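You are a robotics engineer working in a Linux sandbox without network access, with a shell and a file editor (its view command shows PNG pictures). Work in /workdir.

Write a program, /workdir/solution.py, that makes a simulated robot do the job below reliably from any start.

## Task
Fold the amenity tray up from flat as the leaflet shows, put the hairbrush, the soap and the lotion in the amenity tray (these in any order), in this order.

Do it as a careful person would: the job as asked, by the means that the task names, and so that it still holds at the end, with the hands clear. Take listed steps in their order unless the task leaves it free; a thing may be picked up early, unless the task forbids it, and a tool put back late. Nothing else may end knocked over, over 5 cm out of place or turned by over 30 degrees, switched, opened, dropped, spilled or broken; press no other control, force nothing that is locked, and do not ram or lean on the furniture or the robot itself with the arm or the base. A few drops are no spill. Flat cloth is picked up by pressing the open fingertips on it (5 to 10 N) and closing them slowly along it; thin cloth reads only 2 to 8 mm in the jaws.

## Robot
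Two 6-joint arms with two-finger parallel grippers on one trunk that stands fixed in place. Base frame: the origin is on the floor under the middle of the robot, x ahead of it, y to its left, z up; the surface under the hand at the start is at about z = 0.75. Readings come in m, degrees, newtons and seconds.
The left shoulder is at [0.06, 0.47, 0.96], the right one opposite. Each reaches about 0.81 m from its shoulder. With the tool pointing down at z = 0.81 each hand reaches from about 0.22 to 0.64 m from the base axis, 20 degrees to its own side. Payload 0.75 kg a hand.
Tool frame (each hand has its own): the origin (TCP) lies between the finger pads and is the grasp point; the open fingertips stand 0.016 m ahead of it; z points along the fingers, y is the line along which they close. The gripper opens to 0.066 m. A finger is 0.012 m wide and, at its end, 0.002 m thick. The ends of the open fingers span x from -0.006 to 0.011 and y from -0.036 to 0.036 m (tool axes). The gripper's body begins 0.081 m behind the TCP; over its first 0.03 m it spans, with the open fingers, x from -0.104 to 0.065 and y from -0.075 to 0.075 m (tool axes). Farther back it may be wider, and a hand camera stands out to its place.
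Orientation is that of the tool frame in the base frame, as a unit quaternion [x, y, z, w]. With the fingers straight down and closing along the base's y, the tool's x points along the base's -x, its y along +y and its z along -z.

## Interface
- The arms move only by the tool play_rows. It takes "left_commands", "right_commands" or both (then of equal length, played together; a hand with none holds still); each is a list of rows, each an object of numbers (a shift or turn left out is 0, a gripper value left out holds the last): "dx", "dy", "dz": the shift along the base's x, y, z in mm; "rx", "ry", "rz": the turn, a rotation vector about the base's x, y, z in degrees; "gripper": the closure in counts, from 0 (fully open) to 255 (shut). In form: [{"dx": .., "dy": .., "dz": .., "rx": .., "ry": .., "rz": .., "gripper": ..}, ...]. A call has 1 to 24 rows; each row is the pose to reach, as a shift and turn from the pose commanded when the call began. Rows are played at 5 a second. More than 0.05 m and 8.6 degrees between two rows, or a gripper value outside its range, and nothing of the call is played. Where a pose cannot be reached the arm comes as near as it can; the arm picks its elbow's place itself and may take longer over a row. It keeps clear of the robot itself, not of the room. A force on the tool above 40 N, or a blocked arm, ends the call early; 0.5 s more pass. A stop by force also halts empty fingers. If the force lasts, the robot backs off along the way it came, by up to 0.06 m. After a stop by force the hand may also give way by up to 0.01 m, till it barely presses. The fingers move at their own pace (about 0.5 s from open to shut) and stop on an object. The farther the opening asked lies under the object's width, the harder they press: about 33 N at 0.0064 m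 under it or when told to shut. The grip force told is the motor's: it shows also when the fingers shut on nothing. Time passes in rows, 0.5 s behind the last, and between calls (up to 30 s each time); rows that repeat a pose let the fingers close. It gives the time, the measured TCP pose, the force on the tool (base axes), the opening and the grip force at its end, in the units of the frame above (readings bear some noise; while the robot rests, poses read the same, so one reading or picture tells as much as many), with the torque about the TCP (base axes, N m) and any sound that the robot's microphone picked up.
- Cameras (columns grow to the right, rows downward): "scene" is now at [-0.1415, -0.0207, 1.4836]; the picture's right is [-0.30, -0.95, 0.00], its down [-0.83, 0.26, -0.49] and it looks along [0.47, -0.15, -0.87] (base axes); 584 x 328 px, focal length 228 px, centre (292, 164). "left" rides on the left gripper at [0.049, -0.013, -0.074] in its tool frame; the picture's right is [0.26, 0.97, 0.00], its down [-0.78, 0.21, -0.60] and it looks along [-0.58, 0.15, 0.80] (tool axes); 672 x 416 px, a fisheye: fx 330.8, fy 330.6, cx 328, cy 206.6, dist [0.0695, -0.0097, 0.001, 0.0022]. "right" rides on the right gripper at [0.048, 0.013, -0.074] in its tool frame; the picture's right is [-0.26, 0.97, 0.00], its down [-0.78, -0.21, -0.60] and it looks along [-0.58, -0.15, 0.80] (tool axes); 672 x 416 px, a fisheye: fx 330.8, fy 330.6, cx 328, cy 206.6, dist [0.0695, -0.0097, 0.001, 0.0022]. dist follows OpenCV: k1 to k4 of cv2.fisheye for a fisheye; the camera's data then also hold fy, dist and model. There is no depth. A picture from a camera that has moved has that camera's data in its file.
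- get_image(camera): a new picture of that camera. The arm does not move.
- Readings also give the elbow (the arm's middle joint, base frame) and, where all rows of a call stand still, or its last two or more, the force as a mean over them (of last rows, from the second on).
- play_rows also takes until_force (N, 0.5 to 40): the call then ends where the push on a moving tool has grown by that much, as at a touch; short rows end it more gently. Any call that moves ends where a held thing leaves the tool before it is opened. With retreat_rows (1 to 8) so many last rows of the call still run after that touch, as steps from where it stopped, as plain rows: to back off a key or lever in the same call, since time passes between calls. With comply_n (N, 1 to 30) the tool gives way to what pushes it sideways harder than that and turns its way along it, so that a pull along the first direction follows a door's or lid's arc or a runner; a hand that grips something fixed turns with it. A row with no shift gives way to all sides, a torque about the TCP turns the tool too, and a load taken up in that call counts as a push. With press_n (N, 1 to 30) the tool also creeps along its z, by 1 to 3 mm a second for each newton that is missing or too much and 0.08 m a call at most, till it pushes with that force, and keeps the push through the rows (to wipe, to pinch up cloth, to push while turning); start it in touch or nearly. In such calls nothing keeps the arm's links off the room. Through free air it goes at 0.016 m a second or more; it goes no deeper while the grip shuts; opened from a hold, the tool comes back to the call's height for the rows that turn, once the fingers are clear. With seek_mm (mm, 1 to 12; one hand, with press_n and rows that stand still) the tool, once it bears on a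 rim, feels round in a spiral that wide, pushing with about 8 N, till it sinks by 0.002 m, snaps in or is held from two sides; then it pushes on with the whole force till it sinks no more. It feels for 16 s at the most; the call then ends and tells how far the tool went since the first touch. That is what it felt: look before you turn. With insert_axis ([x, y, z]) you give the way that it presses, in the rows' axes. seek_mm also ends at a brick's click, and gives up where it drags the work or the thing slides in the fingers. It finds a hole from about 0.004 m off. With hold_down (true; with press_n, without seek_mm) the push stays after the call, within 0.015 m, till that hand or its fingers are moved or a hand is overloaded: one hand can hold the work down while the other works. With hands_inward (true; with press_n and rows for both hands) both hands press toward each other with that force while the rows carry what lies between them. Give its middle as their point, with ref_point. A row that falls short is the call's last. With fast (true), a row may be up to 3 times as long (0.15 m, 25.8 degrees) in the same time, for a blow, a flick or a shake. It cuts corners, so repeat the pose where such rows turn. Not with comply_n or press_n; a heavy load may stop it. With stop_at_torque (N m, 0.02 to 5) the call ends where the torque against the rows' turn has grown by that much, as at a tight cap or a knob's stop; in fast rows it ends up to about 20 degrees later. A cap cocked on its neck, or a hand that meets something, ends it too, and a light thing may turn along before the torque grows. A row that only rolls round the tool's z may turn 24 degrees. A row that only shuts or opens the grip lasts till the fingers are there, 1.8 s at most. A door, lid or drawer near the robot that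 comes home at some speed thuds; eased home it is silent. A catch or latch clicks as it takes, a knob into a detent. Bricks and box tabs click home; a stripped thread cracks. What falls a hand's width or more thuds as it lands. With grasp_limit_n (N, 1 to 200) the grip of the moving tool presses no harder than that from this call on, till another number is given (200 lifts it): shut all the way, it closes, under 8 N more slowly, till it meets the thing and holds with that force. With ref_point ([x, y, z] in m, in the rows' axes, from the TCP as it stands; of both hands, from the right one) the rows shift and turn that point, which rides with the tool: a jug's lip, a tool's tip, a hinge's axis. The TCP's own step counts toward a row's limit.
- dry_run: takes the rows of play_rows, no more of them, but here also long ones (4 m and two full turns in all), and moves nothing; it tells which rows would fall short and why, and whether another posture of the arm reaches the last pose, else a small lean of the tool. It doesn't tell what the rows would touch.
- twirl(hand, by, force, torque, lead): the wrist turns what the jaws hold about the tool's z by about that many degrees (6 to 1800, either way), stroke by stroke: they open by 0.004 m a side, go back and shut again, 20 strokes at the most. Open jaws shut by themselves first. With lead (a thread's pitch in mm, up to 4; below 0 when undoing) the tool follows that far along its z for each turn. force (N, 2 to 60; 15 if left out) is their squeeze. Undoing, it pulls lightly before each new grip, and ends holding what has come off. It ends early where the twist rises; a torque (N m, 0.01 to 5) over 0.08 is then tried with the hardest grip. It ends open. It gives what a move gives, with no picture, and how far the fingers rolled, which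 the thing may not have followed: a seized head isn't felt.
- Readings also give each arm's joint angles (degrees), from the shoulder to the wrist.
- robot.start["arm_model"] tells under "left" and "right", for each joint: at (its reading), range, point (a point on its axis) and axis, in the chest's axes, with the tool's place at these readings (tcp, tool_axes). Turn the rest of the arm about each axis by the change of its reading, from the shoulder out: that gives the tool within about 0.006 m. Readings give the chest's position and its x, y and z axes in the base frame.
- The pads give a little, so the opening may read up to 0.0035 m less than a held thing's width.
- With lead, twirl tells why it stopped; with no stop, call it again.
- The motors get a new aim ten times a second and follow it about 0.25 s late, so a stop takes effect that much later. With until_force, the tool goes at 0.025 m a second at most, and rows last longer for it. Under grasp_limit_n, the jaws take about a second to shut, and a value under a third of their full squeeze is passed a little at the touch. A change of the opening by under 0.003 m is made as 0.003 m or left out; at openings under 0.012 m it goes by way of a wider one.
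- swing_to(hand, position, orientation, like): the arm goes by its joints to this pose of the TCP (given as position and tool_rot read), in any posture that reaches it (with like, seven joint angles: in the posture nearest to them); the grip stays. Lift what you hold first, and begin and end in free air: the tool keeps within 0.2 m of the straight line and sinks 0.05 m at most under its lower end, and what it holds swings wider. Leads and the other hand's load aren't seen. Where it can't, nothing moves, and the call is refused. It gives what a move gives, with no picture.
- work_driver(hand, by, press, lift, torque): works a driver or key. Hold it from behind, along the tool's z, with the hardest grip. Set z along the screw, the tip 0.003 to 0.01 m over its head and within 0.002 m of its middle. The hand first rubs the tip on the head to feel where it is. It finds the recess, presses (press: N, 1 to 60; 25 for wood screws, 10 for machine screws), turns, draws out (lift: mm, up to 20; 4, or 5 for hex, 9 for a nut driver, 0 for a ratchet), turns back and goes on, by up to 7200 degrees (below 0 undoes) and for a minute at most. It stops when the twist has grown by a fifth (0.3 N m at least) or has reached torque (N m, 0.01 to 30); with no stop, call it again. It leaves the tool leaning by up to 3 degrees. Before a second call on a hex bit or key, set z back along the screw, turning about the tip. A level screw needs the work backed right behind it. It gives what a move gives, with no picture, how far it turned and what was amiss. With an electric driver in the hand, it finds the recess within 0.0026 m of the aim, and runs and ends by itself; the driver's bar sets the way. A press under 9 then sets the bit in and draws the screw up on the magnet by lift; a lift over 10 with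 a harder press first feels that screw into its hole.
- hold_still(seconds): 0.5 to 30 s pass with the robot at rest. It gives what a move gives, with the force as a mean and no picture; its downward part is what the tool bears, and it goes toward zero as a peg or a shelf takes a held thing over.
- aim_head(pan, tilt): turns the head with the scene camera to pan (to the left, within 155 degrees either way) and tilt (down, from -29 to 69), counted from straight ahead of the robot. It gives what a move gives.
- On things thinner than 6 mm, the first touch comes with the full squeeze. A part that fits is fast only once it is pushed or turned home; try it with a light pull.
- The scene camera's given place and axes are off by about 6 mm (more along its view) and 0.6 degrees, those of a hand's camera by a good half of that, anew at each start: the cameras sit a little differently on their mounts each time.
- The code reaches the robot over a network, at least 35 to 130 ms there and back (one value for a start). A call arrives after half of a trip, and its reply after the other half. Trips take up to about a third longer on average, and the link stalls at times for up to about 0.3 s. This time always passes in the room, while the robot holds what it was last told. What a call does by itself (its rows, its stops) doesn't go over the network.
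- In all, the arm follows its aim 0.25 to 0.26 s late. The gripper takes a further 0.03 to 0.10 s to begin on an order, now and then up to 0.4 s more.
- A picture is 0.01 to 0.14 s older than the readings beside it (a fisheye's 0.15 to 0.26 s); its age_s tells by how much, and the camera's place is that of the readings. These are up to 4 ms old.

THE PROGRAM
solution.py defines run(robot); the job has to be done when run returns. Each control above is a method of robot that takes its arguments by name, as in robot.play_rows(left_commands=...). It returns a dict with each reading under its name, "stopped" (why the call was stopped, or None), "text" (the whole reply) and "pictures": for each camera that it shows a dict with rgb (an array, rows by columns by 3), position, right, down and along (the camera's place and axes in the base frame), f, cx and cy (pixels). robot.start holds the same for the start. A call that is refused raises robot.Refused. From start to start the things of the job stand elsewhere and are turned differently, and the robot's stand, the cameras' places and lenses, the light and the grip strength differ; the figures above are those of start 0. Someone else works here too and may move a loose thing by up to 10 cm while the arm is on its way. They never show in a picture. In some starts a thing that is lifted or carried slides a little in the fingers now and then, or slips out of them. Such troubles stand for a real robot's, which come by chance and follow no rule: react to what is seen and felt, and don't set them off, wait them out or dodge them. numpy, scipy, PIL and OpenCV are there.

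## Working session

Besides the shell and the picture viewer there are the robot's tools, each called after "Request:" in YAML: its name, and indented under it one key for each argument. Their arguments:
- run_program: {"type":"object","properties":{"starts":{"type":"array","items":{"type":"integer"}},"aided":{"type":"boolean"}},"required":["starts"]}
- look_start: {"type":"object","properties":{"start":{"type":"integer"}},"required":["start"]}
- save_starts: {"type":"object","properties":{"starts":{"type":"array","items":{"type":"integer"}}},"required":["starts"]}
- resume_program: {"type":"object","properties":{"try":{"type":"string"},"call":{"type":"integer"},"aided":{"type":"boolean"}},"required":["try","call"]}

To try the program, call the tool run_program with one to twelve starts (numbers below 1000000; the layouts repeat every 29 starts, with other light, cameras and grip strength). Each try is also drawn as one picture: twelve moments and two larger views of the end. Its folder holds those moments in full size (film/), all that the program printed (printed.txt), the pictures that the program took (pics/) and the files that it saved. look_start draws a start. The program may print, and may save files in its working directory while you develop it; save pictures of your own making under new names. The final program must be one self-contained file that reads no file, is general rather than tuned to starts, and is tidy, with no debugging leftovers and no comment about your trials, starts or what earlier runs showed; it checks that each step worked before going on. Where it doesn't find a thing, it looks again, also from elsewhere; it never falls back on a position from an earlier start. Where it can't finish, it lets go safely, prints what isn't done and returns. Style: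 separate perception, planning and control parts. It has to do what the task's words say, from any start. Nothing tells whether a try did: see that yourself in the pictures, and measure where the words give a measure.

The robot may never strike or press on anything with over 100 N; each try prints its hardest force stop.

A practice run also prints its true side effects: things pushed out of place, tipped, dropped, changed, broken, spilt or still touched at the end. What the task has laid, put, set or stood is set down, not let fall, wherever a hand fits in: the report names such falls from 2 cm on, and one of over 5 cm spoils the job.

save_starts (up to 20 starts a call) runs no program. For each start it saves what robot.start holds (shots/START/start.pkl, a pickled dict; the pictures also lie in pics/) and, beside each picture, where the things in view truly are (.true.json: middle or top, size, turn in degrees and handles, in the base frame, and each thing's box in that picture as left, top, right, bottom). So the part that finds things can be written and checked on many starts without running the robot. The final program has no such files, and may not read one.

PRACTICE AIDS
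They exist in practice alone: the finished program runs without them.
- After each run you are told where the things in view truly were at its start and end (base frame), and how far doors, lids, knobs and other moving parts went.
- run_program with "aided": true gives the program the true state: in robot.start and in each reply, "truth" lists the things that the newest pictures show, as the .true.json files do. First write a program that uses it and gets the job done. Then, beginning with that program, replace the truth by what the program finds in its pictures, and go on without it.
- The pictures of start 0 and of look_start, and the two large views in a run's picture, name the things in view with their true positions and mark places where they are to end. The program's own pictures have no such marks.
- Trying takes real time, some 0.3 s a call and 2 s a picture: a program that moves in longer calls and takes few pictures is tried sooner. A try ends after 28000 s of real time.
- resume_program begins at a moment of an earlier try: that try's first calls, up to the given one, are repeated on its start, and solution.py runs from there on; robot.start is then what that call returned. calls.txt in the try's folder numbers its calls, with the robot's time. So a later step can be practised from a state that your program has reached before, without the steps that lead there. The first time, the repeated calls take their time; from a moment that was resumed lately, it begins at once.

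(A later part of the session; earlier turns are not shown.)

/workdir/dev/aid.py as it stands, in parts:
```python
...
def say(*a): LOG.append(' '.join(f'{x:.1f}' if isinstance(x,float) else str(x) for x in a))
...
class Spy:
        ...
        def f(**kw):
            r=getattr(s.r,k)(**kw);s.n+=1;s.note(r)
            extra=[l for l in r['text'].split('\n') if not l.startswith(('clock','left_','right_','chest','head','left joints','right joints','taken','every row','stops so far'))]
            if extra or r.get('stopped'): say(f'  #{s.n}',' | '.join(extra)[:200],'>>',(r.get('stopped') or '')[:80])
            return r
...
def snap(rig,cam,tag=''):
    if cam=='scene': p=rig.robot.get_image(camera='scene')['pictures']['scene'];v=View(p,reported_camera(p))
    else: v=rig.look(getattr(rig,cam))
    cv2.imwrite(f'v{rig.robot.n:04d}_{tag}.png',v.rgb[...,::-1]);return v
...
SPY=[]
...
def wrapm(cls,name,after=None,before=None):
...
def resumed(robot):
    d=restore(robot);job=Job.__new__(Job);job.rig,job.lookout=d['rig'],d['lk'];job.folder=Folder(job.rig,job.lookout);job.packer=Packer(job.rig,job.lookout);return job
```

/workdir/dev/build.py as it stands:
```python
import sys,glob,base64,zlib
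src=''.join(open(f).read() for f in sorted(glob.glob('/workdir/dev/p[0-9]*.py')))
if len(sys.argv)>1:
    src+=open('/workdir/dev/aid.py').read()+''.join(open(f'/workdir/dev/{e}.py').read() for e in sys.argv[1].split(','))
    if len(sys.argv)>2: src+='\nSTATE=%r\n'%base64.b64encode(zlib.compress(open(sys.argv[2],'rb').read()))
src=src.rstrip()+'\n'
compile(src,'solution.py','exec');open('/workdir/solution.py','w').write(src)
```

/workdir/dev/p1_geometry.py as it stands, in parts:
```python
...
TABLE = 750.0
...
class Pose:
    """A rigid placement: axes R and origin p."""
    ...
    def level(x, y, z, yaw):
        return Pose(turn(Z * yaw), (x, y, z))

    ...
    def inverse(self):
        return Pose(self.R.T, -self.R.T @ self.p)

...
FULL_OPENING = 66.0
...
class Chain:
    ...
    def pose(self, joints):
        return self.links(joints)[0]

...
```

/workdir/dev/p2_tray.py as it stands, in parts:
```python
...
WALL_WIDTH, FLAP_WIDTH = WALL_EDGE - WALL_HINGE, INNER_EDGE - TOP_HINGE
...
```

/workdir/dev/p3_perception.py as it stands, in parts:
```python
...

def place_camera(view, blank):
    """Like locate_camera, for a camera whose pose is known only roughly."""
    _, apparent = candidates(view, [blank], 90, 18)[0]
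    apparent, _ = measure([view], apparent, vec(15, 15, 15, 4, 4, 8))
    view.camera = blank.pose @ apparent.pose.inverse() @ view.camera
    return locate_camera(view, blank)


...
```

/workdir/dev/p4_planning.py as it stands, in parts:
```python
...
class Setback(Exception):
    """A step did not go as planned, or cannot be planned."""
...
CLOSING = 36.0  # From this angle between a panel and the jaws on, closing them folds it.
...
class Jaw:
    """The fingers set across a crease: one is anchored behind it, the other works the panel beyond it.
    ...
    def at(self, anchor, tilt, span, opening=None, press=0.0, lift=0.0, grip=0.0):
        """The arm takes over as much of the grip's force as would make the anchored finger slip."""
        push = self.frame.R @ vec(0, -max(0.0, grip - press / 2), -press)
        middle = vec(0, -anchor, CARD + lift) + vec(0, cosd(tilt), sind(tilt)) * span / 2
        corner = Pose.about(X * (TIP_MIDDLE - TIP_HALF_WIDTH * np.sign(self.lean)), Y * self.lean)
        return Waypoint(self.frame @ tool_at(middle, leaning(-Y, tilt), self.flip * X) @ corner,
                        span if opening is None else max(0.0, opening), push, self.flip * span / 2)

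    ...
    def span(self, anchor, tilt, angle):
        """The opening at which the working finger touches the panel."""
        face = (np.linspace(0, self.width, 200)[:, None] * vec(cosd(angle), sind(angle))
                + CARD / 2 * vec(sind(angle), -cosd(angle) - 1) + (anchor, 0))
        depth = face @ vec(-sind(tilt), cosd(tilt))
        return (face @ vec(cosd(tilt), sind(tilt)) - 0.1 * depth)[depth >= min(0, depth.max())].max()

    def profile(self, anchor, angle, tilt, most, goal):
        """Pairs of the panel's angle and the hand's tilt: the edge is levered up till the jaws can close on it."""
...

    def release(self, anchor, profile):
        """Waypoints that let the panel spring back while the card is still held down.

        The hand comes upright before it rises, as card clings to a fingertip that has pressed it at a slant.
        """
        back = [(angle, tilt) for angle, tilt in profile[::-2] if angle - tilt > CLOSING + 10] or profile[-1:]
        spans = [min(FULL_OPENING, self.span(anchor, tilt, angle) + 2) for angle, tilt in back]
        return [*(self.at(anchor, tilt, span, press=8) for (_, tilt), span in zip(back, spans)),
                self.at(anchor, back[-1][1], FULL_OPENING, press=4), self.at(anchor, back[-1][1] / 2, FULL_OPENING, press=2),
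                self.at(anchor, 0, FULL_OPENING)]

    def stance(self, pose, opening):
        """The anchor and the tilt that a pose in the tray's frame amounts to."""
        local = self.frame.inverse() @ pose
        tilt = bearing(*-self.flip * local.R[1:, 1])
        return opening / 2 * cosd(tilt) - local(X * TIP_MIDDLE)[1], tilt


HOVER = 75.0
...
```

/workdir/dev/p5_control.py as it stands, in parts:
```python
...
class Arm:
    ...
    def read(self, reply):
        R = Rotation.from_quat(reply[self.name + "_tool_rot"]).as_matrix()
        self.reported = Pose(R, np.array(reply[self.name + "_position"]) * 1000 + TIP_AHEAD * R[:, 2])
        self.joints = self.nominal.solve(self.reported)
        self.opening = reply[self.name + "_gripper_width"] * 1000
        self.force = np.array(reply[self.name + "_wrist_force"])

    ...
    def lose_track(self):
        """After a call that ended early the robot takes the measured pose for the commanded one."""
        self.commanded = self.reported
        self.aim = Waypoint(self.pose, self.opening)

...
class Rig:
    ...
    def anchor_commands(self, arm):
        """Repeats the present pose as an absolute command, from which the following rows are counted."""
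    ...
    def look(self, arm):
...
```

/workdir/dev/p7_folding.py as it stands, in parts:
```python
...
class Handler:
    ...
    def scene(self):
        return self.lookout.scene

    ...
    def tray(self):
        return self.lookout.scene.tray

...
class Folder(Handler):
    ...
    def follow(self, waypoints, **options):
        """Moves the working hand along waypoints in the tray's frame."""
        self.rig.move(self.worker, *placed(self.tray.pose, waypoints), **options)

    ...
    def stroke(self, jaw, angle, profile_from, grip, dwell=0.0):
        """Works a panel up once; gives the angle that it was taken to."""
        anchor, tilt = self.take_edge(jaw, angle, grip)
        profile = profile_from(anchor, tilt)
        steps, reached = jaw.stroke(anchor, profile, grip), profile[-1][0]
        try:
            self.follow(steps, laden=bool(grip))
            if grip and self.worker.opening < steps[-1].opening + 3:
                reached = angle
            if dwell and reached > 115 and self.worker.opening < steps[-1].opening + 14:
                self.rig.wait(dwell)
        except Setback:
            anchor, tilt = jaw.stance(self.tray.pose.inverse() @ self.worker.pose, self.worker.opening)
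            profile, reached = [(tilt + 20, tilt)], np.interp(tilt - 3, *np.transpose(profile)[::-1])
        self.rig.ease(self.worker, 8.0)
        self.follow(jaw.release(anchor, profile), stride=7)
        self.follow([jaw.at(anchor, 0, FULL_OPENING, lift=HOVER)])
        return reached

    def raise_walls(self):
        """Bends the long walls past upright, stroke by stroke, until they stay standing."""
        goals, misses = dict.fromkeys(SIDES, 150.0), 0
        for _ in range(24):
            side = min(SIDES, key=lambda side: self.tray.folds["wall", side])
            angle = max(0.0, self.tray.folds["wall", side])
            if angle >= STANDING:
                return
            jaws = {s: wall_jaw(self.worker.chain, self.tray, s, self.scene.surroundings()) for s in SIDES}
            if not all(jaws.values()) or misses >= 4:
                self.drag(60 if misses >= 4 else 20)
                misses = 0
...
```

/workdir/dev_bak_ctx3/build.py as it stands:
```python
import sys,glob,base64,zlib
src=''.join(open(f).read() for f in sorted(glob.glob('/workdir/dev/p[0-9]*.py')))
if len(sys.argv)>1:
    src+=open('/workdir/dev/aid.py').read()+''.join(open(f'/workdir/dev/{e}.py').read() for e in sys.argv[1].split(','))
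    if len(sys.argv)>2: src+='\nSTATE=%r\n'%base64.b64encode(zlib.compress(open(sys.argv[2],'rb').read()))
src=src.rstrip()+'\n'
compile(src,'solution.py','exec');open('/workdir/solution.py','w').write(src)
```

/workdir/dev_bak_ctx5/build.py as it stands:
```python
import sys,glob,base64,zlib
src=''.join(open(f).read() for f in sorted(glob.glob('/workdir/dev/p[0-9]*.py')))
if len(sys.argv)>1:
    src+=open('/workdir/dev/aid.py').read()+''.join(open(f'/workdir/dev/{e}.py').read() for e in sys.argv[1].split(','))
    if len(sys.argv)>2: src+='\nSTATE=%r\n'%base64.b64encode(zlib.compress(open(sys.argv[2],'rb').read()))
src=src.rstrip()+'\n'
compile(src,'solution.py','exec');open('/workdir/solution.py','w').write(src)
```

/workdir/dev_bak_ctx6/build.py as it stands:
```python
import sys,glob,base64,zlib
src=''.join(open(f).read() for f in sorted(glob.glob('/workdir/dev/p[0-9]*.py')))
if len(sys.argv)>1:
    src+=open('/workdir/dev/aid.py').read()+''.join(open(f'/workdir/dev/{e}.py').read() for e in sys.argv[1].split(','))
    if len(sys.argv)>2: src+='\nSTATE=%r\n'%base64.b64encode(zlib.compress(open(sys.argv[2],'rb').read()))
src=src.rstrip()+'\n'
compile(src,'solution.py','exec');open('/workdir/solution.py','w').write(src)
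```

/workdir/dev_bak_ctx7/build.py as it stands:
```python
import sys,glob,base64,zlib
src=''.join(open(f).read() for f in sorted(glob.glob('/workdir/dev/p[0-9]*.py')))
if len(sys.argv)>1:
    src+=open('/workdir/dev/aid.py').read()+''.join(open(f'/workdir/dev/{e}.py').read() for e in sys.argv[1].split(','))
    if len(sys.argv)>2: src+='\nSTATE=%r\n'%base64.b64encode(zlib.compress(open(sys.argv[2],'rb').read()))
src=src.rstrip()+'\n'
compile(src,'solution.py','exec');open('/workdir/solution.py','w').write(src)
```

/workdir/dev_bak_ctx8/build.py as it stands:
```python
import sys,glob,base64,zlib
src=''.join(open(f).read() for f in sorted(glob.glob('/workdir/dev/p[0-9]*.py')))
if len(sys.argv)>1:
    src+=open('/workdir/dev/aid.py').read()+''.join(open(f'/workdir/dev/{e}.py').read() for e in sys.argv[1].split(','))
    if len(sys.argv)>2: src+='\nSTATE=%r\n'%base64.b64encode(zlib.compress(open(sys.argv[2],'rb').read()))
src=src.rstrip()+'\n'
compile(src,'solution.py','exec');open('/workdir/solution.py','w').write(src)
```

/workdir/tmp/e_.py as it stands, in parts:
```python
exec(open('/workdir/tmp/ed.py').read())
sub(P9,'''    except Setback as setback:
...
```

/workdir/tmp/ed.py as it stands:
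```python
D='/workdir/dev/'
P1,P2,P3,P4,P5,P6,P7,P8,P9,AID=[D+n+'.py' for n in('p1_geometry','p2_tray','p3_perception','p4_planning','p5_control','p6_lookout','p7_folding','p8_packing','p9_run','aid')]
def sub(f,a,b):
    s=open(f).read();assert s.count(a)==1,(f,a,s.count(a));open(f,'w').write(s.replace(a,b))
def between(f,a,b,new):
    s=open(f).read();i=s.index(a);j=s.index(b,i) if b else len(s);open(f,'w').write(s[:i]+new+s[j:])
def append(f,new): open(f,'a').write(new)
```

```bash
cd /workdir; cp -r dev dev_bak_ctx9; cat > tmp/edit_cling.py <<'E'
exec(open('/workdir/tmp/ed.py').read())
between(P4,'''    def release(self, anchor, profile):''','''    def stance(self''','''    def release(self, anchor, profile):
        """Waypoints that let the panel spring back while the card is still held down."""
        back = [(angle, tilt) for angle, tilt in profile[::-2] if angle - tilt > CLOSING + 10] or profile[-1:]
        spans = [min(FULL_OPENING, self.span(anchor, tilt, angle) + 2) for angle, tilt in back]
        return [*(self.at(anchor, tilt, span, press=10) for (_, tilt), span in zip(back, spans)), *self.peel(anchor, back[-1][1])]

    def peel(self, anchor, tilt):
        """Waypoints that bring the hand upright while it presses, as card clings to a fingertip that has pressed it at a slant."""
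        return [self.at(anchor, tilt, FULL_OPENING, press=12), self.at(anchor, tilt / 3, FULL_OPENING, press=12),
                self.at(anchor, 0, FULL_OPENING)]

''')
sub(P3,'''def place_camera(view, blank):''','''def card_overlap(*views):
    """How nearly the card fills the same part of some pictures, from 0 to 1."""
    masks = np.array([(view.teal > 0.2) & (view.hidden == 0) for view in views])
    return masks.all(axis=0).sum() / max(1, masks.any(axis=0).sum())


def place_camera(view, blank):''')
sub(P7,'''        self.follow(jaw.release(anchor, profile), stride=7)
        self.follow([jaw.at(anchor, 0, FULL_OPENING, lift=HOVER)])
        return reached
''','''        self.follow(jaw.release(anchor, profile), stride=7)
        self.rise(jaw, anchor, profile[-1][1])
        return reached

    def rise(self, jaw, anchor, tilt):
        """Lifts the hand off the card; if that comes along on a finger, lays it down again and peels the finger off."""
        for _ in range(4):
            self.follow([jaw.at(anchor, 0, FULL_OPENING, lift=10)])
            near = self.rig.look(self.worker)
            self.follow([jaw.at(anchor, 0, FULL_OPENING, lift=HOVER)])
            if card_overlap(near, self.rig.look(self.worker)) < 0.88:
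                return
            self.follow([jaw.at(anchor, tilt, FULL_OPENING, lift=30), *jaw.peel(anchor, tilt)], stride=7)
        raise Setback("the card clings to a finger")
''')
append(AID,"""wrapm(globals(),'card_overlap',lambda r,*a:say(f'  #{SPY[0].n} overlap %.2f'%r,TRUTH.get('amenity tray',{}).get('tilt','')))
""")
E
python3 tmp/edit_cling.py
cat > dev/e7.py <<'E'
def experiment(robot):
    job=resumed(robot);robot.n=199;lk=job.lookout;rig=job.rig;f=job.folder;arm=rig.left
    rig.reply=robot.start
    for a in rig.arms: a.read(robot.start);a.lose_track();a.accepted=a.commanded,a.aim;a.adrift=True
    rig.anchor_commands(arm)
    A=8.;loc=Jaw(Pose(),1,WALL_WIDTH).at(A,0,66,lift=HOVER).pose;F=arm.pose@loc.inverse()
    jaw=Jaw(lk.scene.tray.pose.inverse()@Pose.level(*F.p[:2],TABLE,F.yaw),1,WALL_WIDTH)
    f.follow([jaw.at(A,42,66,lift=30),jaw.at(A,42,66,lift=8),jaw.at(A,0,66,lift=40)],stride=7)
    f.rise(jaw,A,42);snap(rig,'left','end');say(TRUTH['amenity tray'])
E
python3 dev/build.py e7 runs/088_start210/cp72.pkl
```

```text
(no output)
```

Request:
resume_program:
  try: "087_start210"
  call: 199
  aided: true

```text
start 210: the program ran to its end; ended at 444 s after 17 calls; force stops 0; side effects: none; picture: runs/091_start210/film.png
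truly, at the start (base frame, m): amenity tray middle [0.505, 0.067, 0.751], turned 96.0 degrees; hairbrush middle [0.541, -0.322, 0.768], turned 97.0 degrees; amenity tray inside top [0.501, 0.066, 0.753], turned 96.0 degrees; soap middle [0.463, -0.371, 0.769], turned 97.0 degrees; lotion middle [0.452, -0.282, 0.795], turned 97.0 degrees; amenity tray back wall middle [0.423, 0.058, 0.751], turned to -0.0 degrees (shut 90.0, open 0.0); amenity tray right back ear middle [0.412, 0.179, 0.751], turned to -0.0 degrees (shut 90.0, open 0.0); amenity tray right outer wall middle [0.493, 0.189, 0.751], turned to 0.0 degrees (shut 90.0, open 0.0); amenity tray left back ear middle [0.436, -0.061, 0.751], turned to 0.0 degrees (shut 90.0, open 0.0); amenity tray right wall top middle [0.49, 0.216, 0.751], turned to -0.0 degrees (shut 90.0, open 0.0); amenity tray right inner wall middle [0.488, 0.243, 0.751], turned to -0.0 degrees (shut 90.0, open 0.0); toiletries board middle [0.493, -0.327, 0.754], turned 97.0 degrees; amenity tray left outer wall middle [0.518, -0.055, 0.751], turned to 0.0 degrees (shut 90.0, open 0.0); amenity tray front wall middle [0.588, 0.075, 0.751], turned to -0.0 degrees (shut 90.0, open 0.0); amenity tray left wall top middle [0.52, -0.082, 0.751], turned to -0.0 degrees (shut 90.0, open 0.0); amenity tray right front ear middle [0.575, 0.195, 0.751], turned to 0.0 degrees (shut 90.0, open 0.0)
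truly, at the end (base frame, m): amenity tray middle [0.494, 0.123, 0.751], turned 89.0 degrees; hairbrush middle [0.541, -0.322, 0.768], turned 97.0 degrees; amenity tray inside top [0.49, 0.123, 0.753], turned 89.0 degrees; soap middle [0.463, -0.371, 0.769], turned 97.0 degrees; lotion middle [0.452, -0.282, 0.795], turned 97.0 degrees; amenity tray back wall middle [0.427, 0.124, 0.774], turned to 70.3 degrees (shut 90.0, open 0.0); amenity tray right back ear middle [0.429, 0.245, 0.773], turned to 0.0 degrees (shut 90.0, open 0.0); amenity tray right outer wall middle [0.495, 0.246, 0.752], turned to 0.7 degrees (shut 90.0, open 0.0); amenity tray right wall top middle [0.496, 0.273, 0.752], turned to -0.0 degrees (shut 90.0, open 0.0); amenity tray right inner wall middle [0.496, 0.3, 0.752], turned to -0.0 degrees (shut 90.0, open 0.0); amenity tray front wall middle [0.566, 0.122, 0.772], turned to 56.6 degrees (shut 90.0, open 0.0); amenity tray right front ear middle [0.567, 0.243, 0.771], turned to -0.0 degrees (shut 90.0, open 0.0); amenity tray left back ear middle [0.426, 0.004, 0.773], turned to -0.0 degrees (shut 90.0, open 0.0); amenity tray left outer wall middle [0.492, 0.001, 0.752], turned to 0.9 degrees (shut 90.0, open 0.0); amenity tray left wall top middle [0.492, -0.027, 0.752], turned to -0.0 degrees (shut 90.0, open 0.0); amenity tray left front ear middle [0.564, 0.002, 0.771], turned to 0.0 degrees (shut 90.0, open 0.0)
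truly, parts that move: amenity tray back wall turns from 90 (shut) to 0 (open) degrees: -0 at the start, -0 to 70.5 on the way, 70.3 at the end; amenity tray right back ear turns from 90 (shut) to 0 (open) degrees: -0 at the start, -0 to -0 on the way, 0 at the end; amenity tray right outer wall turns from 90 (shut) to 0 (open) degrees: 0 at the start, 0 to 0.7 on the way, 0.7 at the end; amenity tray left back ear turns from 90 (shut) to 0 (open) degrees: 0 at the start, 0 to 0 on the way, -0 at the end; amenity tray right wall top turns from 90 (shut) to 0 (open) degrees: -0 at the start, -0 to -0 on the way, -0 at the end; amenity tray right inner wall turns from 90 (shut) to 0 (open) degrees: -0 at the start, -0 to -0 on the way, -0 at the end; amenity tray left outer wall turns from 90 (shut) to 0 (open) degrees: 0 at the start, -0.1 to 2.2 on the way, 0.9 at the end; amenity tray front wall turns from 90 (shut) to 0 (open) degrees: -0 at the start, -0 to 57 on the way, 56.6 at the end
```

```bash
cd /workdir; cut -c1-250 runs/091_start210/log.txt; grep -n "" runs/087_start210/calls.txt | sed -n 186,201p | cut -c1-200
```

```text
  #207 overlap 0.97 60
  #214 overlap 0.55 0
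{'name': 'amenity tray', 'centre': [0.494, 0.123, 0.751], 'size': [0.196, 0.118, 0.003], 'yaw': 89.0, 'tilt': 0, 'foot_top_z': [0.75, 0.753]}
calls 216 real 26.1
186:186 375.2 s hold_still
187:187 375.3 s get_image
188:188 381.2 s play_rows
189:189 382.2 s hold_still
190:190 382.3 s get_image
191:191 384.2 s play_rows
192:192 387.2 s play_rows
193:193 388.2 s play_rows
194:194 394.2 s play_rows
195:195 414.8 s hold_still
196:196 415.6 s play_rows
197:197 419.0 s play_rows
198:198 420.4 s play_rows
199:199 422.6 s play_rows
200:200 423.6 s hold_still
201:201 423.7 s get_image
```

```bash
cd /workdir; python3 dev/build.py e1
```

```text
(no output)
```

Request:
run_program:
  starts: [212,213,216,217,221,223,224,228]
  aided: true

```text
start 212: the program ran to its end; ended at 1541 s after 738 calls; force stops 0; side effects: none; picture: runs/092_start212/film.png
truly, at the start (base frame, m): amenity tray middle [0.525, 0.177, 0.751], turned -84.0 degrees; hairbrush middle [0.46, -0.149, 0.768], turned 171.0 degrees; amenity tray inside top [0.529, 0.177, 0.753], turned -84.0 degrees; soap middle [0.486, -0.237, 0.769], turned 171.0 degrees; lotion middle [0.397, -0.223, 0.795], turned 171.0 degrees; amenity tray front wall middle [0.442, 0.168, 0.751], turned to -0.0 degrees (shut 90.0, open 0.0); toiletries board middle [0.452, -0.196, 0.754], turned 171.0 degrees; amenity tray right front ear middle [0.456, 0.048, 0.751], turned to 0.0 degrees (shut 90.0, open 0.0); amenity tray left front ear middle [0.431, 0.288, 0.751], turned to -0.0 degrees (shut 90.0, open 0.0); amenity tray right outer wall middle [0.538, 0.055, 0.751], turned to 0.0 degrees (shut 90.0, open 0.0); amenity tray right wall top middle [0.54, 0.028, 0.751], turned to -0.0 degrees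 (shut 90.0, open 0.0); amenity tray right inner wall middle [0.543, 0.001, 0.751], turned to -0.0 degrees (shut 90.0, open 0.0); amenity tray left outer wall middle [0.512, 0.299, 0.751], turned to 0.0 degrees (shut 90.0, open 0.0); amenity tray left wall top middle [0.509, 0.326, 0.751], turned to -0.0 degrees (shut 90.0, open 0.0); amenity tray back wall middle [0.608, 0.185, 0.751], turned to -0.0 degrees (shut 90.0, open 0.0); amenity tray left inner wall middle [0.507, 0.353, 0.751], turned to -0.0 degrees (shut 90.0, open 0.0)
truly, at the end (base frame, m): amenity tray middle [0.407, 0.012, 0.751], turned 84.0 degrees; hairbrush middle [0.377, 0.004, 0.763], turned -96.0 degrees; amenity tray inside top [0.403, 0.012, 0.753], turned 84.0 degrees; soap middle [0.432, 0.044, 0.764], turned -7.0 degrees; lotion middle [0.421, -0.032, 0.79], turned 46.0 degrees; teaspoon middle [0.385, -0.56, 0.757], turned -82.0 degrees; coaster middle [0.385, -0.695, 0.753], turned -90.0 degrees; surface spray bottle trigger middle [0.62, -0.545, 0.93], turned to -0.0 degrees (shut 0.0, open 20.0); sponge middle [0.475, -0.68, 0.766]; toiletries board middle [0.452, -0.196, 0.754], turned 171.0 degrees; surface spray bottle middle [0.65, -0.54, 0.862], turned 10.0 degrees
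truly, parts that move: amenity tray front wall turns from 90 (shut) to 0 (open) degrees: -0 at the start, -0 to 152.9 on the way, 89.4 at the end; amenity tray right front ear turns from 90 (shut) to 0 (open) degrees: 0 at the start, -53.3 to 145 on the way, 89.5 at the end; amenity tray left front ear turns from 90 (shut) to 0 (open) degrees: -0 at the start, -53.3 to 139.1 on the way, 89.5 at the end; amenity tray right outer wall turns from 90 (shut) to 0 (open) degrees: 0 at the start, -0.1 to 90.5 on the way, 89.4 at the end; amenity tray right wall top turns from 90 (shut) to 0 (open) degrees: -0 at the start, -0 to 99.6 on the way, 90.9 at the end; amenity tray right inner wall turns from 90 (shut) to 0 (open) degrees: -0 at the start, -0 to 109.9 on the way, 88.3 at the end; amenity tray left outer wall turns from 90 (shut) to 0 (open) degrees: 0 at the start, -0.1 to 90.5 on the way, 89.4 at the end; amenity tray left wall top turns from 90 (shut) to 0 (open) degrees: -0 at the start, -0 to 97.9 on the way, 91.7 at the end

start 213: the program ran to its end; ended at 1447 s after 693 calls; force stops 0; side effects: none; picture: runs/092_start213/film.png
truly, at the start (base frame, m): amenity tray middle [0.435, 0.054, 0.751], turned 86.0 degrees; hairbrush middle [0.429, -0.307, 0.768], turned -6.0 degrees; amenity tray inside top [0.431, 0.054, 0.753], turned 86.0 degrees; soap middle [0.397, -0.221, 0.769], turned -6.0 degrees; lotion middle [0.487, -0.23, 0.795], turned -6.0 degrees; amenity tray back wall middle [0.352, 0.059, 0.751], turned to -0.0 degrees (shut 90.0, open 0.0); amenity tray left back ear middle [0.345, -0.061, 0.751], turned to 0.0 degrees (shut 90.0, open 0.0); amenity tray right back ear middle [0.362, 0.18, 0.751], turned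 to -0.0 degrees (shut 90.0, open 0.0); amenity tray left outer wall middle [0.427, -0.069, 0.751], turned to 0.0 degrees (shut 90.0, open 0.0); amenity tray right outer wall middle [0.444, 0.176, 0.751], turned to 0.0 degrees (shut 90.0, open 0.0); amenity tray left wall top middle [0.425, -0.096, 0.751], turned to -0.0 degrees (shut 90.0, open 0.0); amenity tray front wall middle [0.518, 0.048, 0.751], turned to -0.0 degrees (shut 90.0, open 0.0); amenity tray right wall top middle [0.445, 0.203, 0.751], turned to -0.0 degrees (shut 90.0, open 0.0); amenity tray left inner wall middle [0.423, -0.123, 0.751], turned to -0.0 degrees (shut 90.0, open 0.0); toiletries board middle [0.434, -0.26, 0.754], turned -6.0 degrees; amenity tray left front ear middle [0.508, -0.072, 0.751], turned to -0.0 degrees (shut 90.0, open 0.0)
truly, at the end (base frame, m): amenity tray middle [0.366, -0.026, 0.751], turned -96.0 degrees; hairbrush middle [0.336, -0.033, 0.763], turned -96.0 degrees; amenity tray inside top [0.37, -0.026, 0.753], turned -96.0 degrees; soap middle [0.393, 0.007, 0.764], turned 174.0 degrees; lotion middle [0.38, -0.069, 0.79], turned -131.0 degrees; teaspoon middle [0.335, -0.66, 0.757], turned -82.0 degrees; surface spray bottle trigger middle [0.57, -0.645, 0.93], turned to -0.0 degrees (shut 0.0, open 20.0); toiletries board middle [0.434, -0.26, 0.754], turned -6.0 degrees; surface spray bottle middle [0.6, -0.64, 0.862], turned 10.0 degrees; coaster middle [0.335, -0.795, 0.753], turned -90.0 degrees; amenity tray right wall top middle [0.356, -0.121, 0.8], turned to 90.4 degrees (shut 90.0, open 0.0); sponge middle [0.425, -0.78, 0.766]; folding leaflet middle [0.645, -0.34, 0.883], turned -90.0 degrees; amenity tray right outer wall middle [0.356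, -0.124, 0.776], turned to 89.4 degrees (shut 90.0, open 0.0); amenity tray right front ear middle [0.323, -0.117, 0.774], turned to 89.5 degrees (shut 90.0, open 0.0); right desk drawer middle [0.466, -0.489, 0.628], slid to 0.0 (shut 0.0, open 0.36)
truly, parts that move: amenity tray back wall turns from 90 (shut) to 0 (open) degrees: -0 at the start, -0 to 146.8 on the way, 89.4 at the end; amenity tray left back ear turns from 90 (shut) to 0 (open) degrees: 0 at the start, -24.1 to 143 on the way, 89.5 at the end; amenity tray right back ear turns from 90 (shut) to 0 (open) degrees: -0 at the start, -24.1 to 141.5 on the way, 89.5 at the end; amenity tray left outer wall turns from 90 (shut) to 0 (open) degrees: 0 at the start, -0.1 to 90.5 on the way, 89.4 at the end; amenity tray right outer wall turns from 90 (shut) to 0 (open) degrees: 0 at the start, -0.1 to 90.5 on the way, 89.4 at the end; amenity tray left wall top turns from 90 (shut) to 0 (open) degrees: -0 at the start, -0 to 99.7 on the way, 91 at the end; amenity tray front wall turns from 90 (shut) to 0 (open) degrees: -0 at the start, -0 to 153.3 on the way, 89.6 at the end; amenity tray right wall top turns from 90 (shut) to 0 (open) degrees: -0 at the start, -0 to 99 on the way, 90.4 at the end

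start 216: the program ran to its end; ended at 1571 s after 735 calls; force stops 0; side effects: none; picture: runs/092_start216/film.png
truly, at the start (base frame, m): amenity tray middle [0.521, 0.186, 0.751], turned 14.0 degrees; hairbrush middle [0.445, -0.178, 0.768], turned -1.0 degrees; amenity tray inside top [0.52, 0.189, 0.753], turned 14.0 degrees; soap middle [0.407, -0.094, 0.769], turned -1.0 degrees; lotion middle [0.497, -0.096, 0.795], turned -1.0 degrees; amenity tray left back ear middle [0.385, 0.237, 0.751], turned to 0.0 degrees (shut 90.0, open 0.0); amenity tray left wall top middle [0.375, 0.15, 0.751], turned to -0.0 degrees (shut 90.0, open 0.0); amenity tray left inner wall middle [0.349, 0.144, 0.751], turned to -0.0 degrees (shut 90.0, open 0.0); amenity tray left outer wall middle [0.402, 0.157, 0.751], turned to 0.0 degrees (shut 90.0, open 0.0); amenity tray back wall middle [0.501, 0.266, 0.751], turned to -0.0 degrees (shut 90.0, open 0.0); amenity tray left front ear middle [0.423, 0.078, 0.751], turned to -0.0 degrees (shut 90.0, open 0.0); toiletries board middle [0.446, -0.13, 0.754], turned -1.0 degrees; amenity tray front wall middle [0.541, 0.105, 0.751], turned to -0.0 degrees (shut 90.0, open 0.0); amenity tray right back ear middle [0.619, 0.293, 0.751], turned to -0.0 degrees (shut 90.0, open 0.0); amenity tray right outer wall middle [0.64, 0.214, 0.751], turned to 0.0 degrees (shut 90.0, open 0.0); amenity tray right wall top middle [0.667, 0.221, 0.751], turned to -0.0 degrees (shut 90.0, open 0.0)
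truly, at the end (base frame, m): amenity tray middle [0.432, 0.025, 0.751], turned -174.0 degrees; hairbrush middle [0.437, 0.052, 0.763], turned 7.0 degrees; amenity tray inside top [0.433, 0.021, 0.753], turned -174.0 degrees; soap middle [0.404, -0.005, 0.764], turned -84.0 degrees; lotion middle [0.474, 0.013, 0.79], turned -20.0 degrees; teaspoon middle [0.385, -0.56, 0.757], turned -82.0 degrees; surface spray bottle trigger middle [0.62, -0.545, 0.93], turned to -0.0 degrees (shut 0.0, open 20.0); coaster middle [0.385, -0.695, 0.753], turned -90.0 degrees; sponge middle [0.475, -0.68, 0.766]; surface spray bottle middle [0.65, -0.54, 0.862], turned 10.0 degrees
truly, parts that move: amenity tray left back ear turns from 90 (shut) to 0 (open) degrees: 0 at the start, -24.4 to 145.2 on the way, 89.5 at the end; amenity tray left wall top turns from 90 (shut) to 0 (open) degrees: -0 at the start, -0 to 99.3 on the way, 91.3 at the end; amenity tray left inner wall turns from 90 (shut) to 0 (open) degrees: -0 at the start, -0 to 109 on the way, 87.9 at the end; amenity tray left outer wall turns from 90 (shut) to 0 (open) degrees: 0 at the start, -0.1 to 90.5 on the way, 89.4 at the end; amenity tray back wall turns from 90 (shut) to 0 (open) degrees: -0 at the start, -0 to 146.9 on the way, 89.4 at the end; amenity tray left front ear turns from 90 (shut) to 0 (open) degrees: -0 at the start, -22.7 to 138.1 on the way, 89.5 at the end; amenity tray front wall turns from 90 (shut) to 0 (open) degrees: -0 at the start, -0 to 144.1 on the way, 90.1 at the end; amenity tray right back ear turns from 90 (shut) to 0 (open) degrees: -0 at the start, -24.4 to 138.1 on the way, 89.5 at the end

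start 217: the program ran to its end; ended at 1781 s after 797 calls; force stops 0; side effects: none; picture: runs/092_start217/film.png
truly, at the start (base frame, m): amenity tray middle [0.557, 0.207, 0.751], turned -120.0 degrees; hairbrush middle [0.519, -0.159, 0.768], turned 98.0 degrees; amenity tray inside top [0.56, 0.205, 0.753], turned -120.0 degrees; soap middle [0.442, -0.21, 0.769], turned 98.0 degrees; lotion middle [0.43, -0.121, 0.795], turned 98.0 degrees; toiletries board middle [0.471, -0.165, 0.754], turned 98.0 degrees; amenity tray right inner wall middle [0.468, 0.053, 0.751], turned to -0.0 degrees (shut 90.0, open 0.0); amenity tray right front ear middle [0.426, 0.143, 0.751], turned to 0.0 degrees (shut 90.0, open 0.0); amenity tray right wall top middle [0.482, 0.077, 0.751], turned to -0.0 degrees (shut 90.0, open 0.0); amenity tray right outer wall middle [0.496, 0.1, 0.751], turned to 0.0 degrees (shut 90.0, open 0.0); amenity tray front wall middle [0.485, 0.248, 0.751], turned to -0.0 degrees (shut 90.0, open 0.0); amenity tray right back ear middle [0.567, 0.061, 0.751], turned to -0.0 degrees (shut 90.0, open 0.0); folding leaflet middle [0.697, -0.178, 0.883], turned -97.0 degrees; amenity tray left front ear middle [0.546, 0.352, 0.751], turned to -0.0 degrees (shut 90.0, open 0.0)
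truly, at the end (base frame, m): amenity tray middle [0.46, 0.012, 0.751], turned 5.0 degrees; hairbrush middle [0.47, -0.012, 0.763], turned 4.0 degrees; amenity tray inside top [0.459, 0.016, 0.753], turned 5.0 degrees; soap middle [0.485, 0.042, 0.764], turned 96.0 degrees; lotion middle [0.417, 0.025, 0.79], turned 103.0 degrees; teaspoon middle [0.435, -0.51, 0.757], turned -82.0 degrees; coaster middle [0.435, -0.645, 0.753], turned -90.0 degrees; sponge middle [0.525, -0.63, 0.766]; surface spray bottle trigger middle [0.67, -0.495, 0.93], turned to -0.0 degrees (shut 0.0, open 20.0)
truly, parts that move: amenity tray right inner wall turns from 90 (shut) to 0 (open) degrees: -0 at the start, -0 to 109.9 on the way, 87.4 at the end; amenity tray right front ear turns from 90 (shut) to 0 (open) degrees: 0 at the start, -27.3 to 142.9 on the way, 89.5 at the end; amenity tray right wall top turns from 90 (shut) to 0 (open) degrees: -0 at the start, -0 to 99.5 on the way, 91.8 at the end; amenity tray right outer wall turns from 90 (shut) to 0 (open) degrees: 0 at the start, -0.1 to 90.5 on the way, 89.4 at the end; amenity tray front wall turns from 90 (shut) to 0 (open) degrees: -0 at the start, -0 to 147.9 on the way, 89.4 at the end; amenity tray right back ear turns from 90 (shut) to 0 (open) degrees: -0 at the start, -33.8 to 134.6 on the way, 89.5 at the end; amenity tray left front ear turns from 90 (shut) to 0 (open) degrees: -0 at the start, -27.3 to 136.3 on the way, 89.5 at the end; surface spray bottle trigger turns from 0 (shut) to 20 (open) degrees: -0 at the start, -0 to -0 on the way, -0 at the end

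start 221: the program ran to its end; ended at 1512 s after 707 calls; force stops 0; side effects: none; picture: runs/092_start221/film.png
truly, at the start (base frame, m): amenity tray middle [0.529, 0.222, 0.751], turned -86.0 degrees; hairbrush middle [0.5, -0.133, 0.768], turned 98.0 degrees; amenity tray inside top [0.533, 0.223, 0.753], turned -86.0 degrees; soap middle [0.424, -0.184, 0.769], turned 98.0 degrees; lotion middle [0.411, -0.095, 0.795], turned 98.0 degrees; amenity tray left front ear middle [0.439, 0.338, 0.751], turned to -0.0 degrees (shut 90.0, open 0.0); amenity tray front wall middle [0.446, 0.217, 0.751], turned to -0.0 degrees (shut 90.0, open 0.0); toiletries board middle [0.453, -0.139, 0.754], turned 98.0 degrees; amenity tray left outer wall middle [0.521, 0.345, 0.751], turned to 0.0 degrees (shut 90.0, open 0.0); amenity tray left wall top middle [0.519, 0.372, 0.751], turned to -0.0 degrees (shut 90.0, open 0.0); amenity tray left inner wall middle [0.517, 0.399, 0.751], turned to -0.0 degrees (shut 90.0, open 0.0); amenity tray right front ear middle [0.455, 0.097, 0.751], turned to 0.0 degrees (shut 90.0, open 0.0); amenity tray left back ear middle [0.603, 0.348, 0.751], turned to 0.0 degrees (shut 90.0, open 0.0); amenity tray back wall middle [0.612, 0.228, 0.751], turned to -0.0 degrees (shut 90.0, open 0.0); amenity tray right inner wall middle [0.54, 0.046, 0.751], turned to -0.0 degrees (shut 90.0, open 0.0); amenity tray right outer wall middle [0.536, 0.1, 0.751], turned to 0.0 degrees (shut 90.0, open 0.0)
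truly, at the end (base frame, m): amenity tray middle [0.416, 0.03, 0.751], turned 3.0 degrees; hairbrush middle [0.403, 0.055, 0.763], turned -176.0 degrees; amenity tray inside top [0.415, 0.034, 0.753], turned 3.0 degrees; soap middle [0.453, 0.009, 0.764], turned 93.0 degrees; lotion middle [0.379, 0.008, 0.79], turned 12.0 degrees; teaspoon middle [0.385, -0.56, 0.757], turned -82.0 degrees; coaster middle [0.385, -0.695, 0.753], turned -90.0 degrees; surface spray bottle trigger middle [0.62, -0.545, 0.93], turned to -0.0 degrees (shut 0.0, open 20.0); sponge middle [0.475, -0.68, 0.766]; surface spray bottle middle [0.65, -0.54, 0.862], turned 10.0 degrees
truly, parts that move: amenity tray left front ear turns from 90 (shut) to 0 (open) degrees: -0 at the start, -24.8 to 138.2 on the way, 89.5 at the end; amenity tray front wall turns from 90 (shut) to 0 (open) degrees: -0 at the start, -0 to 147 on the way, 89.4 at the end; amenity tray left outer wall turns from 90 (shut) to 0 (open) degrees: 0 at the start, -0.1 to 90.5 on the way, 89.4 at the end; amenity tray left wall top turns from 90 (shut) to 0 (open) degrees: -0 at the start, -0 to 99 on the way, 91.5 at the end; amenity tray left inner wall turns from 90 (shut) to 0 (open) degrees: -0 at the start, -0 to 110.2 on the way, 87.7 at the end; amenity tray right front ear turns from 90 (shut) to 0 (open) degrees: 0 at the start, -24.8 to 142.9 on the way, 89.5 at the end; amenity tray left back ear turns from 90 (shut) to 0 (open) degrees: 0 at the start, -60.9 to 143.6 on the way, 89.5 at the end; amenity tray back wall turns from 90 (shut) to 0 (open) degrees: -0 at the start, -0 to 155.3 on the way, 90.1 at the end

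start 223: the program ran to its end; ended at 1459 s after 696 calls; force stops 0; side effects: none; picture: runs/092_start223/film.png
truly, at the start (base frame, m): amenity tray middle [0.487, 0.126, 0.751], turned -75.0 degrees; hairbrush middle [0.496, -0.263, 0.768], turned 0.0 degrees; amenity tray inside top [0.491, 0.127, 0.753], turned -75.0 degrees; soap middle [0.456, -0.18, 0.769], turned 0.0 degrees; lotion middle [0.546, -0.18, 0.795], turned 0.0 degrees; amenity tray right front ear middle [0.439, -0.012, 0.751], turned to 0.0 degrees (shut 90.0, open 0.0); toiletries board middle [0.496, -0.215, 0.754], turned 0.0 degrees; amenity tray left front ear middle [0.377, 0.221, 0.751], turned to -0.0 degrees (shut 90.0, open 0.0); amenity tray front wall middle [0.407, 0.104, 0.751], turned to -0.0 degrees (shut 90.0, open 0.0); amenity tray right inner wall middle [0.533, -0.045, 0.751], turned to -0.0 degrees (shut 90.0, open 0.0); amenity tray right wall top middle [0.526, -0.019, 0.751], turned to -0.0 degrees (shut 90.0, open 0.0); amenity tray left outer wall middle [0.456, 0.244, 0.751], turned to 0.0 degrees (shut 90.0, open 0.0); amenity tray right outer wall middle [0.519, 0.007, 0.751], turned to 0.0 degrees (shut 90.0, open 0.0); amenity tray left wall top middle [0.449, 0.27, 0.751], turned to -0.0 degrees (shut 90.0, open 0.0); amenity tray left inner wall middle [0.442, 0.296, 0.751], turned to -0.0 degrees (shut 90.0, open 0.0); amenity tray left back ear middle [0.535, 0.263, 0.751], turned to 0.0 degrees (shut 90.0, open 0.0)
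truly, at the end (base frame, m): amenity tray middle [0.46, -0.01, 0.751], turned 86.0 degrees; hairbrush middle [0.486, -0.026, 0.763], turned -93.0 degrees; amenity tray inside top [0.456, -0.01, 0.753], turned 86.0 degrees; soap middle [0.436, -0.048, 0.764], turned -4.0 degrees; lotion middle [0.445, 0.031, 0.79], turned -3.0 degrees; teaspoon middle [0.435, -0.61, 0.757], turned -82.0 degrees; coaster middle [0.435, -0.745, 0.753], turned -90.0 degrees; surface spray bottle trigger middle [0.67, -0.595, 0.93], turned to -0.0 degrees (shut 0.0, open 20.0); toiletries board middle [0.496, -0.215, 0.754], turned 0.0 degrees
truly, parts that move: amenity tray right front ear turns from 90 (shut) to 0 (open) degrees: 0 at the start, -26.9 to 143.5 on the way, 89.5 at the end; amenity tray left front ear turns from 90 (shut) to 0 (open) degrees: -0 at the start, -26.9 to 138.4 on the way, 89.5 at the end; amenity tray front wall turns from 90 (shut) to 0 (open) degrees: -0 at the start, -0 to 147.7 on the way, 89.4 at the end; amenity tray right inner wall turns from 90 (shut) to 0 (open) degrees: -0 at the start, -0.1 to 109.1 on the way, 88 at the end; amenity tray right wall top turns from 90 (shut) to 0 (open) degrees: -0 at the start, -0.1 to 99.7 on the way, 91.1 at the end; amenity tray left outer wall turns from 90 (shut) to 0 (open) degrees: 0 at the start, -0.1 to 90.5 on the way, 89.4 at the end; amenity tray right outer wall turns from 90 (shut) to 0 (open) degrees: 0 at the start, -0.1 to 90.5 on the way, 89.4 at the end; amenity tray left wall top turns from 90 (shut) to 0 (open) degrees: -0 at the start, -0.1 to 99 on the way, 90.7 at the end

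start 224: the program ran to its end; ended at 1702 s after 752 calls; force stops 0; side effects: none; picture: runs/092_start224/film.png
truly, at the start (base frame, m): amenity tray middle [0.55, 0.228, 0.751], turned 22.0 degrees; hairbrush middle [0.401, -0.139, 0.768], turned -56.0 degrees; amenity tray inside top [0.549, 0.231, 0.753], turned 22.0 degrees; soap middle [0.447, -0.059, 0.769], turned -56.0 degrees; lotion middle [0.498, -0.133, 0.795], turned -56.0 degrees; toiletries board middle [0.441, -0.112, 0.754], turned -56.0 degrees; amenity tray left inner wall middle [0.386, 0.161, 0.751], turned to -0.0 degrees (shut 90.0, open 0.0); amenity tray left wall top middle [0.411, 0.171, 0.751], turned to -0.0 degrees (shut 90.0, open 0.0); amenity tray left outer wall middle [0.437, 0.182, 0.751], turned to 0.0 degrees (shut 90.0, open 0.0); amenity tray left back ear middle [0.408, 0.258, 0.751], turned to 0.0 degrees (shut 90.0, open 0.0); amenity tray left front ear middle [0.469, 0.107, 0.751], turned to -0.0 degrees (shut 90.0, open 0.0); amenity tray back wall middle [0.519, 0.305, 0.751], turned to -0.0 degrees (shut 90.0, open 0.0); amenity tray front wall middle [0.581, 0.15, 0.751], turned to -0.0 degrees (shut 90.0, open 0.0); folding leaflet middle [0.68, -0.227, 0.883], turned -89.0 degrees
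truly, at the end (base frame, m): amenity tray middle [0.42, 0.076, 0.751], turned -168.0 degrees; hairbrush middle [0.423, 0.102, 0.763], turned -167.0 degrees; amenity tray inside top [0.421, 0.072, 0.753], turned -168.0 degrees; soap middle [0.384, 0.04, 0.764], turned 103.0 degrees; lotion middle [0.46, 0.063, 0.79], turned 47.0 degrees; teaspoon middle [0.385, -0.51, 0.757], turned -82.0 degrees; coaster middle [0.385, -0.645, 0.753], turned -90.0 degrees; surface spray bottle trigger middle [0.62, -0.495, 0.93], turned to -0.0 degrees (shut 0.0, open 20.0); sponge middle [0.475, -0.63, 0.766]; surface spray bottle middle [0.65, -0.49, 0.862], turned 10.0 degrees; amenity tray front wall middle [0.408, 0.133, 0.776], turned to 90.1 degrees (shut 90.0, open 0.0)
truly, parts that move: amenity tray left inner wall turns from 90 (shut) to 0 (open) degrees: -0 at the start, -0.1 to 110.7 on the way, 87.6 at the end; amenity tray left wall top turns from 90 (shut) to 0 (open) degrees: -0 at the start, -0.1 to 99.6 on the way, 91.6 at the end; amenity tray left outer wall turns from 90 (shut) to 0 (open) degrees: 0 at the start, -0.1 to 90.5 on the way, 89.4 at the end; amenity tray left back ear turns from 90 (shut) to 0 (open) degrees: 0 at the start, -39.1 to 143.5 on the way, 89.5 at the end; amenity tray left front ear turns from 90 (shut) to 0 (open) degrees: -0 at the start, -17.4 to 136.1 on the way, 89.5 at the end; amenity tray back wall turns from 90 (shut) to 0 (open) degrees: -0 at the start, -0 to 149.2 on the way, 89.4 at the end; amenity tray front wall turns from 90 (shut) to 0 (open) degrees: -0 at the start, -0 to 144.2 on the way, 90.1 at the end; surface spray bottle trigger turns from 0 (shut) to 20 (open) degrees: -0 at the start, -0 to -0 on the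 way, -0 at the end

start 228: the program ran to its end; ended at 1450 s after 640 calls; force stops 0; side effects: none; picture: runs/092_start228/film.png
truly, at the start (base frame, m): amenity tray middle [0.543, 0.229, 0.751], turned -110.0 degrees; hairbrush middle [0.422, -0.109, 0.768], turned -119.0 degrees; amenity tray inside top [0.547, 0.228, 0.753], turned -110.0 degrees; soap middle [0.514, -0.115, 0.769], turned -119.0 degrees; lotion middle [0.47, -0.193, 0.795], turned -119.0 degrees; amenity tray right front ear middle [0.425, 0.144, 0.751], turned to 0.0 degrees (shut 90.0, open 0.0); amenity tray front wall middle [0.465, 0.258, 0.751], turned to -0.0 degrees (shut 90.0, open 0.0); amenity tray right outer wall middle [0.502, 0.114, 0.751], turned to 0.0 degrees (shut 90.0, open 0.0); amenity tray right wall top middle [0.492, 0.089, 0.751], turned to -0.0 degrees (shut 90.0, open 0.0); toiletries board middle [0.464, -0.133, 0.754], turned -119.0 degrees; amenity tray right inner wall middle [0.483, 0.063, 0.751], turned to -0.0 degrees (shut 90.0, open 0.0); amenity tray left front ear middle [0.508, 0.371, 0.751], turned to -0.0 degrees (shut 90.0, open 0.0); amenity tray right back ear middle [0.579, 0.088, 0.751], turned to -0.0 degrees (shut 90.0, open 0.0); amenity tray back wall middle [0.622, 0.201, 0.751], turned to -0.0 degrees (shut 90.0, open 0.0); amenity tray left outer wall middle [0.585, 0.345, 0.751], turned to 0.0 degrees (shut 90.0, open 0.0); amenity tray left wall top middle [0.595, 0.37, 0.751], turned to -0.0 degrees (shut 90.0, open 0.0)
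truly, at the end (base frame, m): amenity tray middle [0.423, 0.16, 0.751], turned -113.0 degrees; hairbrush middle [0.422, -0.109, 0.768], turned -119.0 degrees; amenity tray inside top [0.427, 0.158, 0.753], turned -113.0 degrees; soap middle [0.514, -0.115, 0.769], turned -119.0 degrees; lotion middle [0.47, -0.193, 0.795], turned -119.0 degrees; teaspoon middle [0.385, -0.56, 0.757], turned -82.0 degrees; amenity tray left front ear middle [0.43, 0.271, 0.776], turned to 67.8 degrees (shut 90.0, open 0.0); amenity tray left inner wall middle [0.475, 0.281, 0.786], turned to 64.6 degrees (shut 90.0, open 0.0); surface spray bottle trigger middle [0.62, -0.545, 0.93], turned to -0.0 degrees (shut 0.0, open 20.0); coaster middle [0.385, -0.695, 0.753], turned -90.0 degrees; amenity tray left outer wall middle [0.472, 0.272, 0.757], turned to 13.0 degrees (shut 90.0, open 0.0); amenity tray front wall middle [0.367, 0.184, 0.776], turned to 84.3 degrees (shut 90.0, open 0.0); sponge middle [0.475, -0.68, 0.766]; amenity tray left back ear middle [0.493, 0.234, 0.776], turned to 87.2 degrees (shut 90.0, open 0.0); surface spray bottle middle [0.65, -0.54, 0.862], turned 10.0 degrees
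truly, parts that move: amenity tray right front ear turns from 90 (shut) to 0 (open) degrees: 0 at the start, -34.7 to 0.1 on the way, -16.9 at the end; amenity tray front wall turns from 90 (shut) to 0 (open) degrees: -0 at the start, -0 to 150.1 on the way, 84.3 at the end; amenity tray right outer wall turns from 90 (shut) to 0 (open) degrees: 0 at the start, 0 to 0.5 on the way, 0.3 at the end; amenity tray right wall top turns from 90 (shut) to 0 (open) degrees: -0 at the start, -0 to -0 on the way, -0 at the end; amenity tray right inner wall turns from 90 (shut) to 0 (open) degrees: -0 at the start, -0 to -0 on the way, -0 at the end; amenity tray left front ear turns from 90 (shut) to 0 (open) degrees: -0 at the start, -34.7 to 141.1 on the way, 67.8 at the end; amenity tray right back ear turns from 90 (shut) to 0 (open) degrees: -0 at the start, -35.9 to 0.1 on the way, -16.3 at the end; amenity tray back wall turns from 90 (shut) to 0 (open) degrees: -0 at the start, -0 to 150.5 on the way, 86.5 at the end
```

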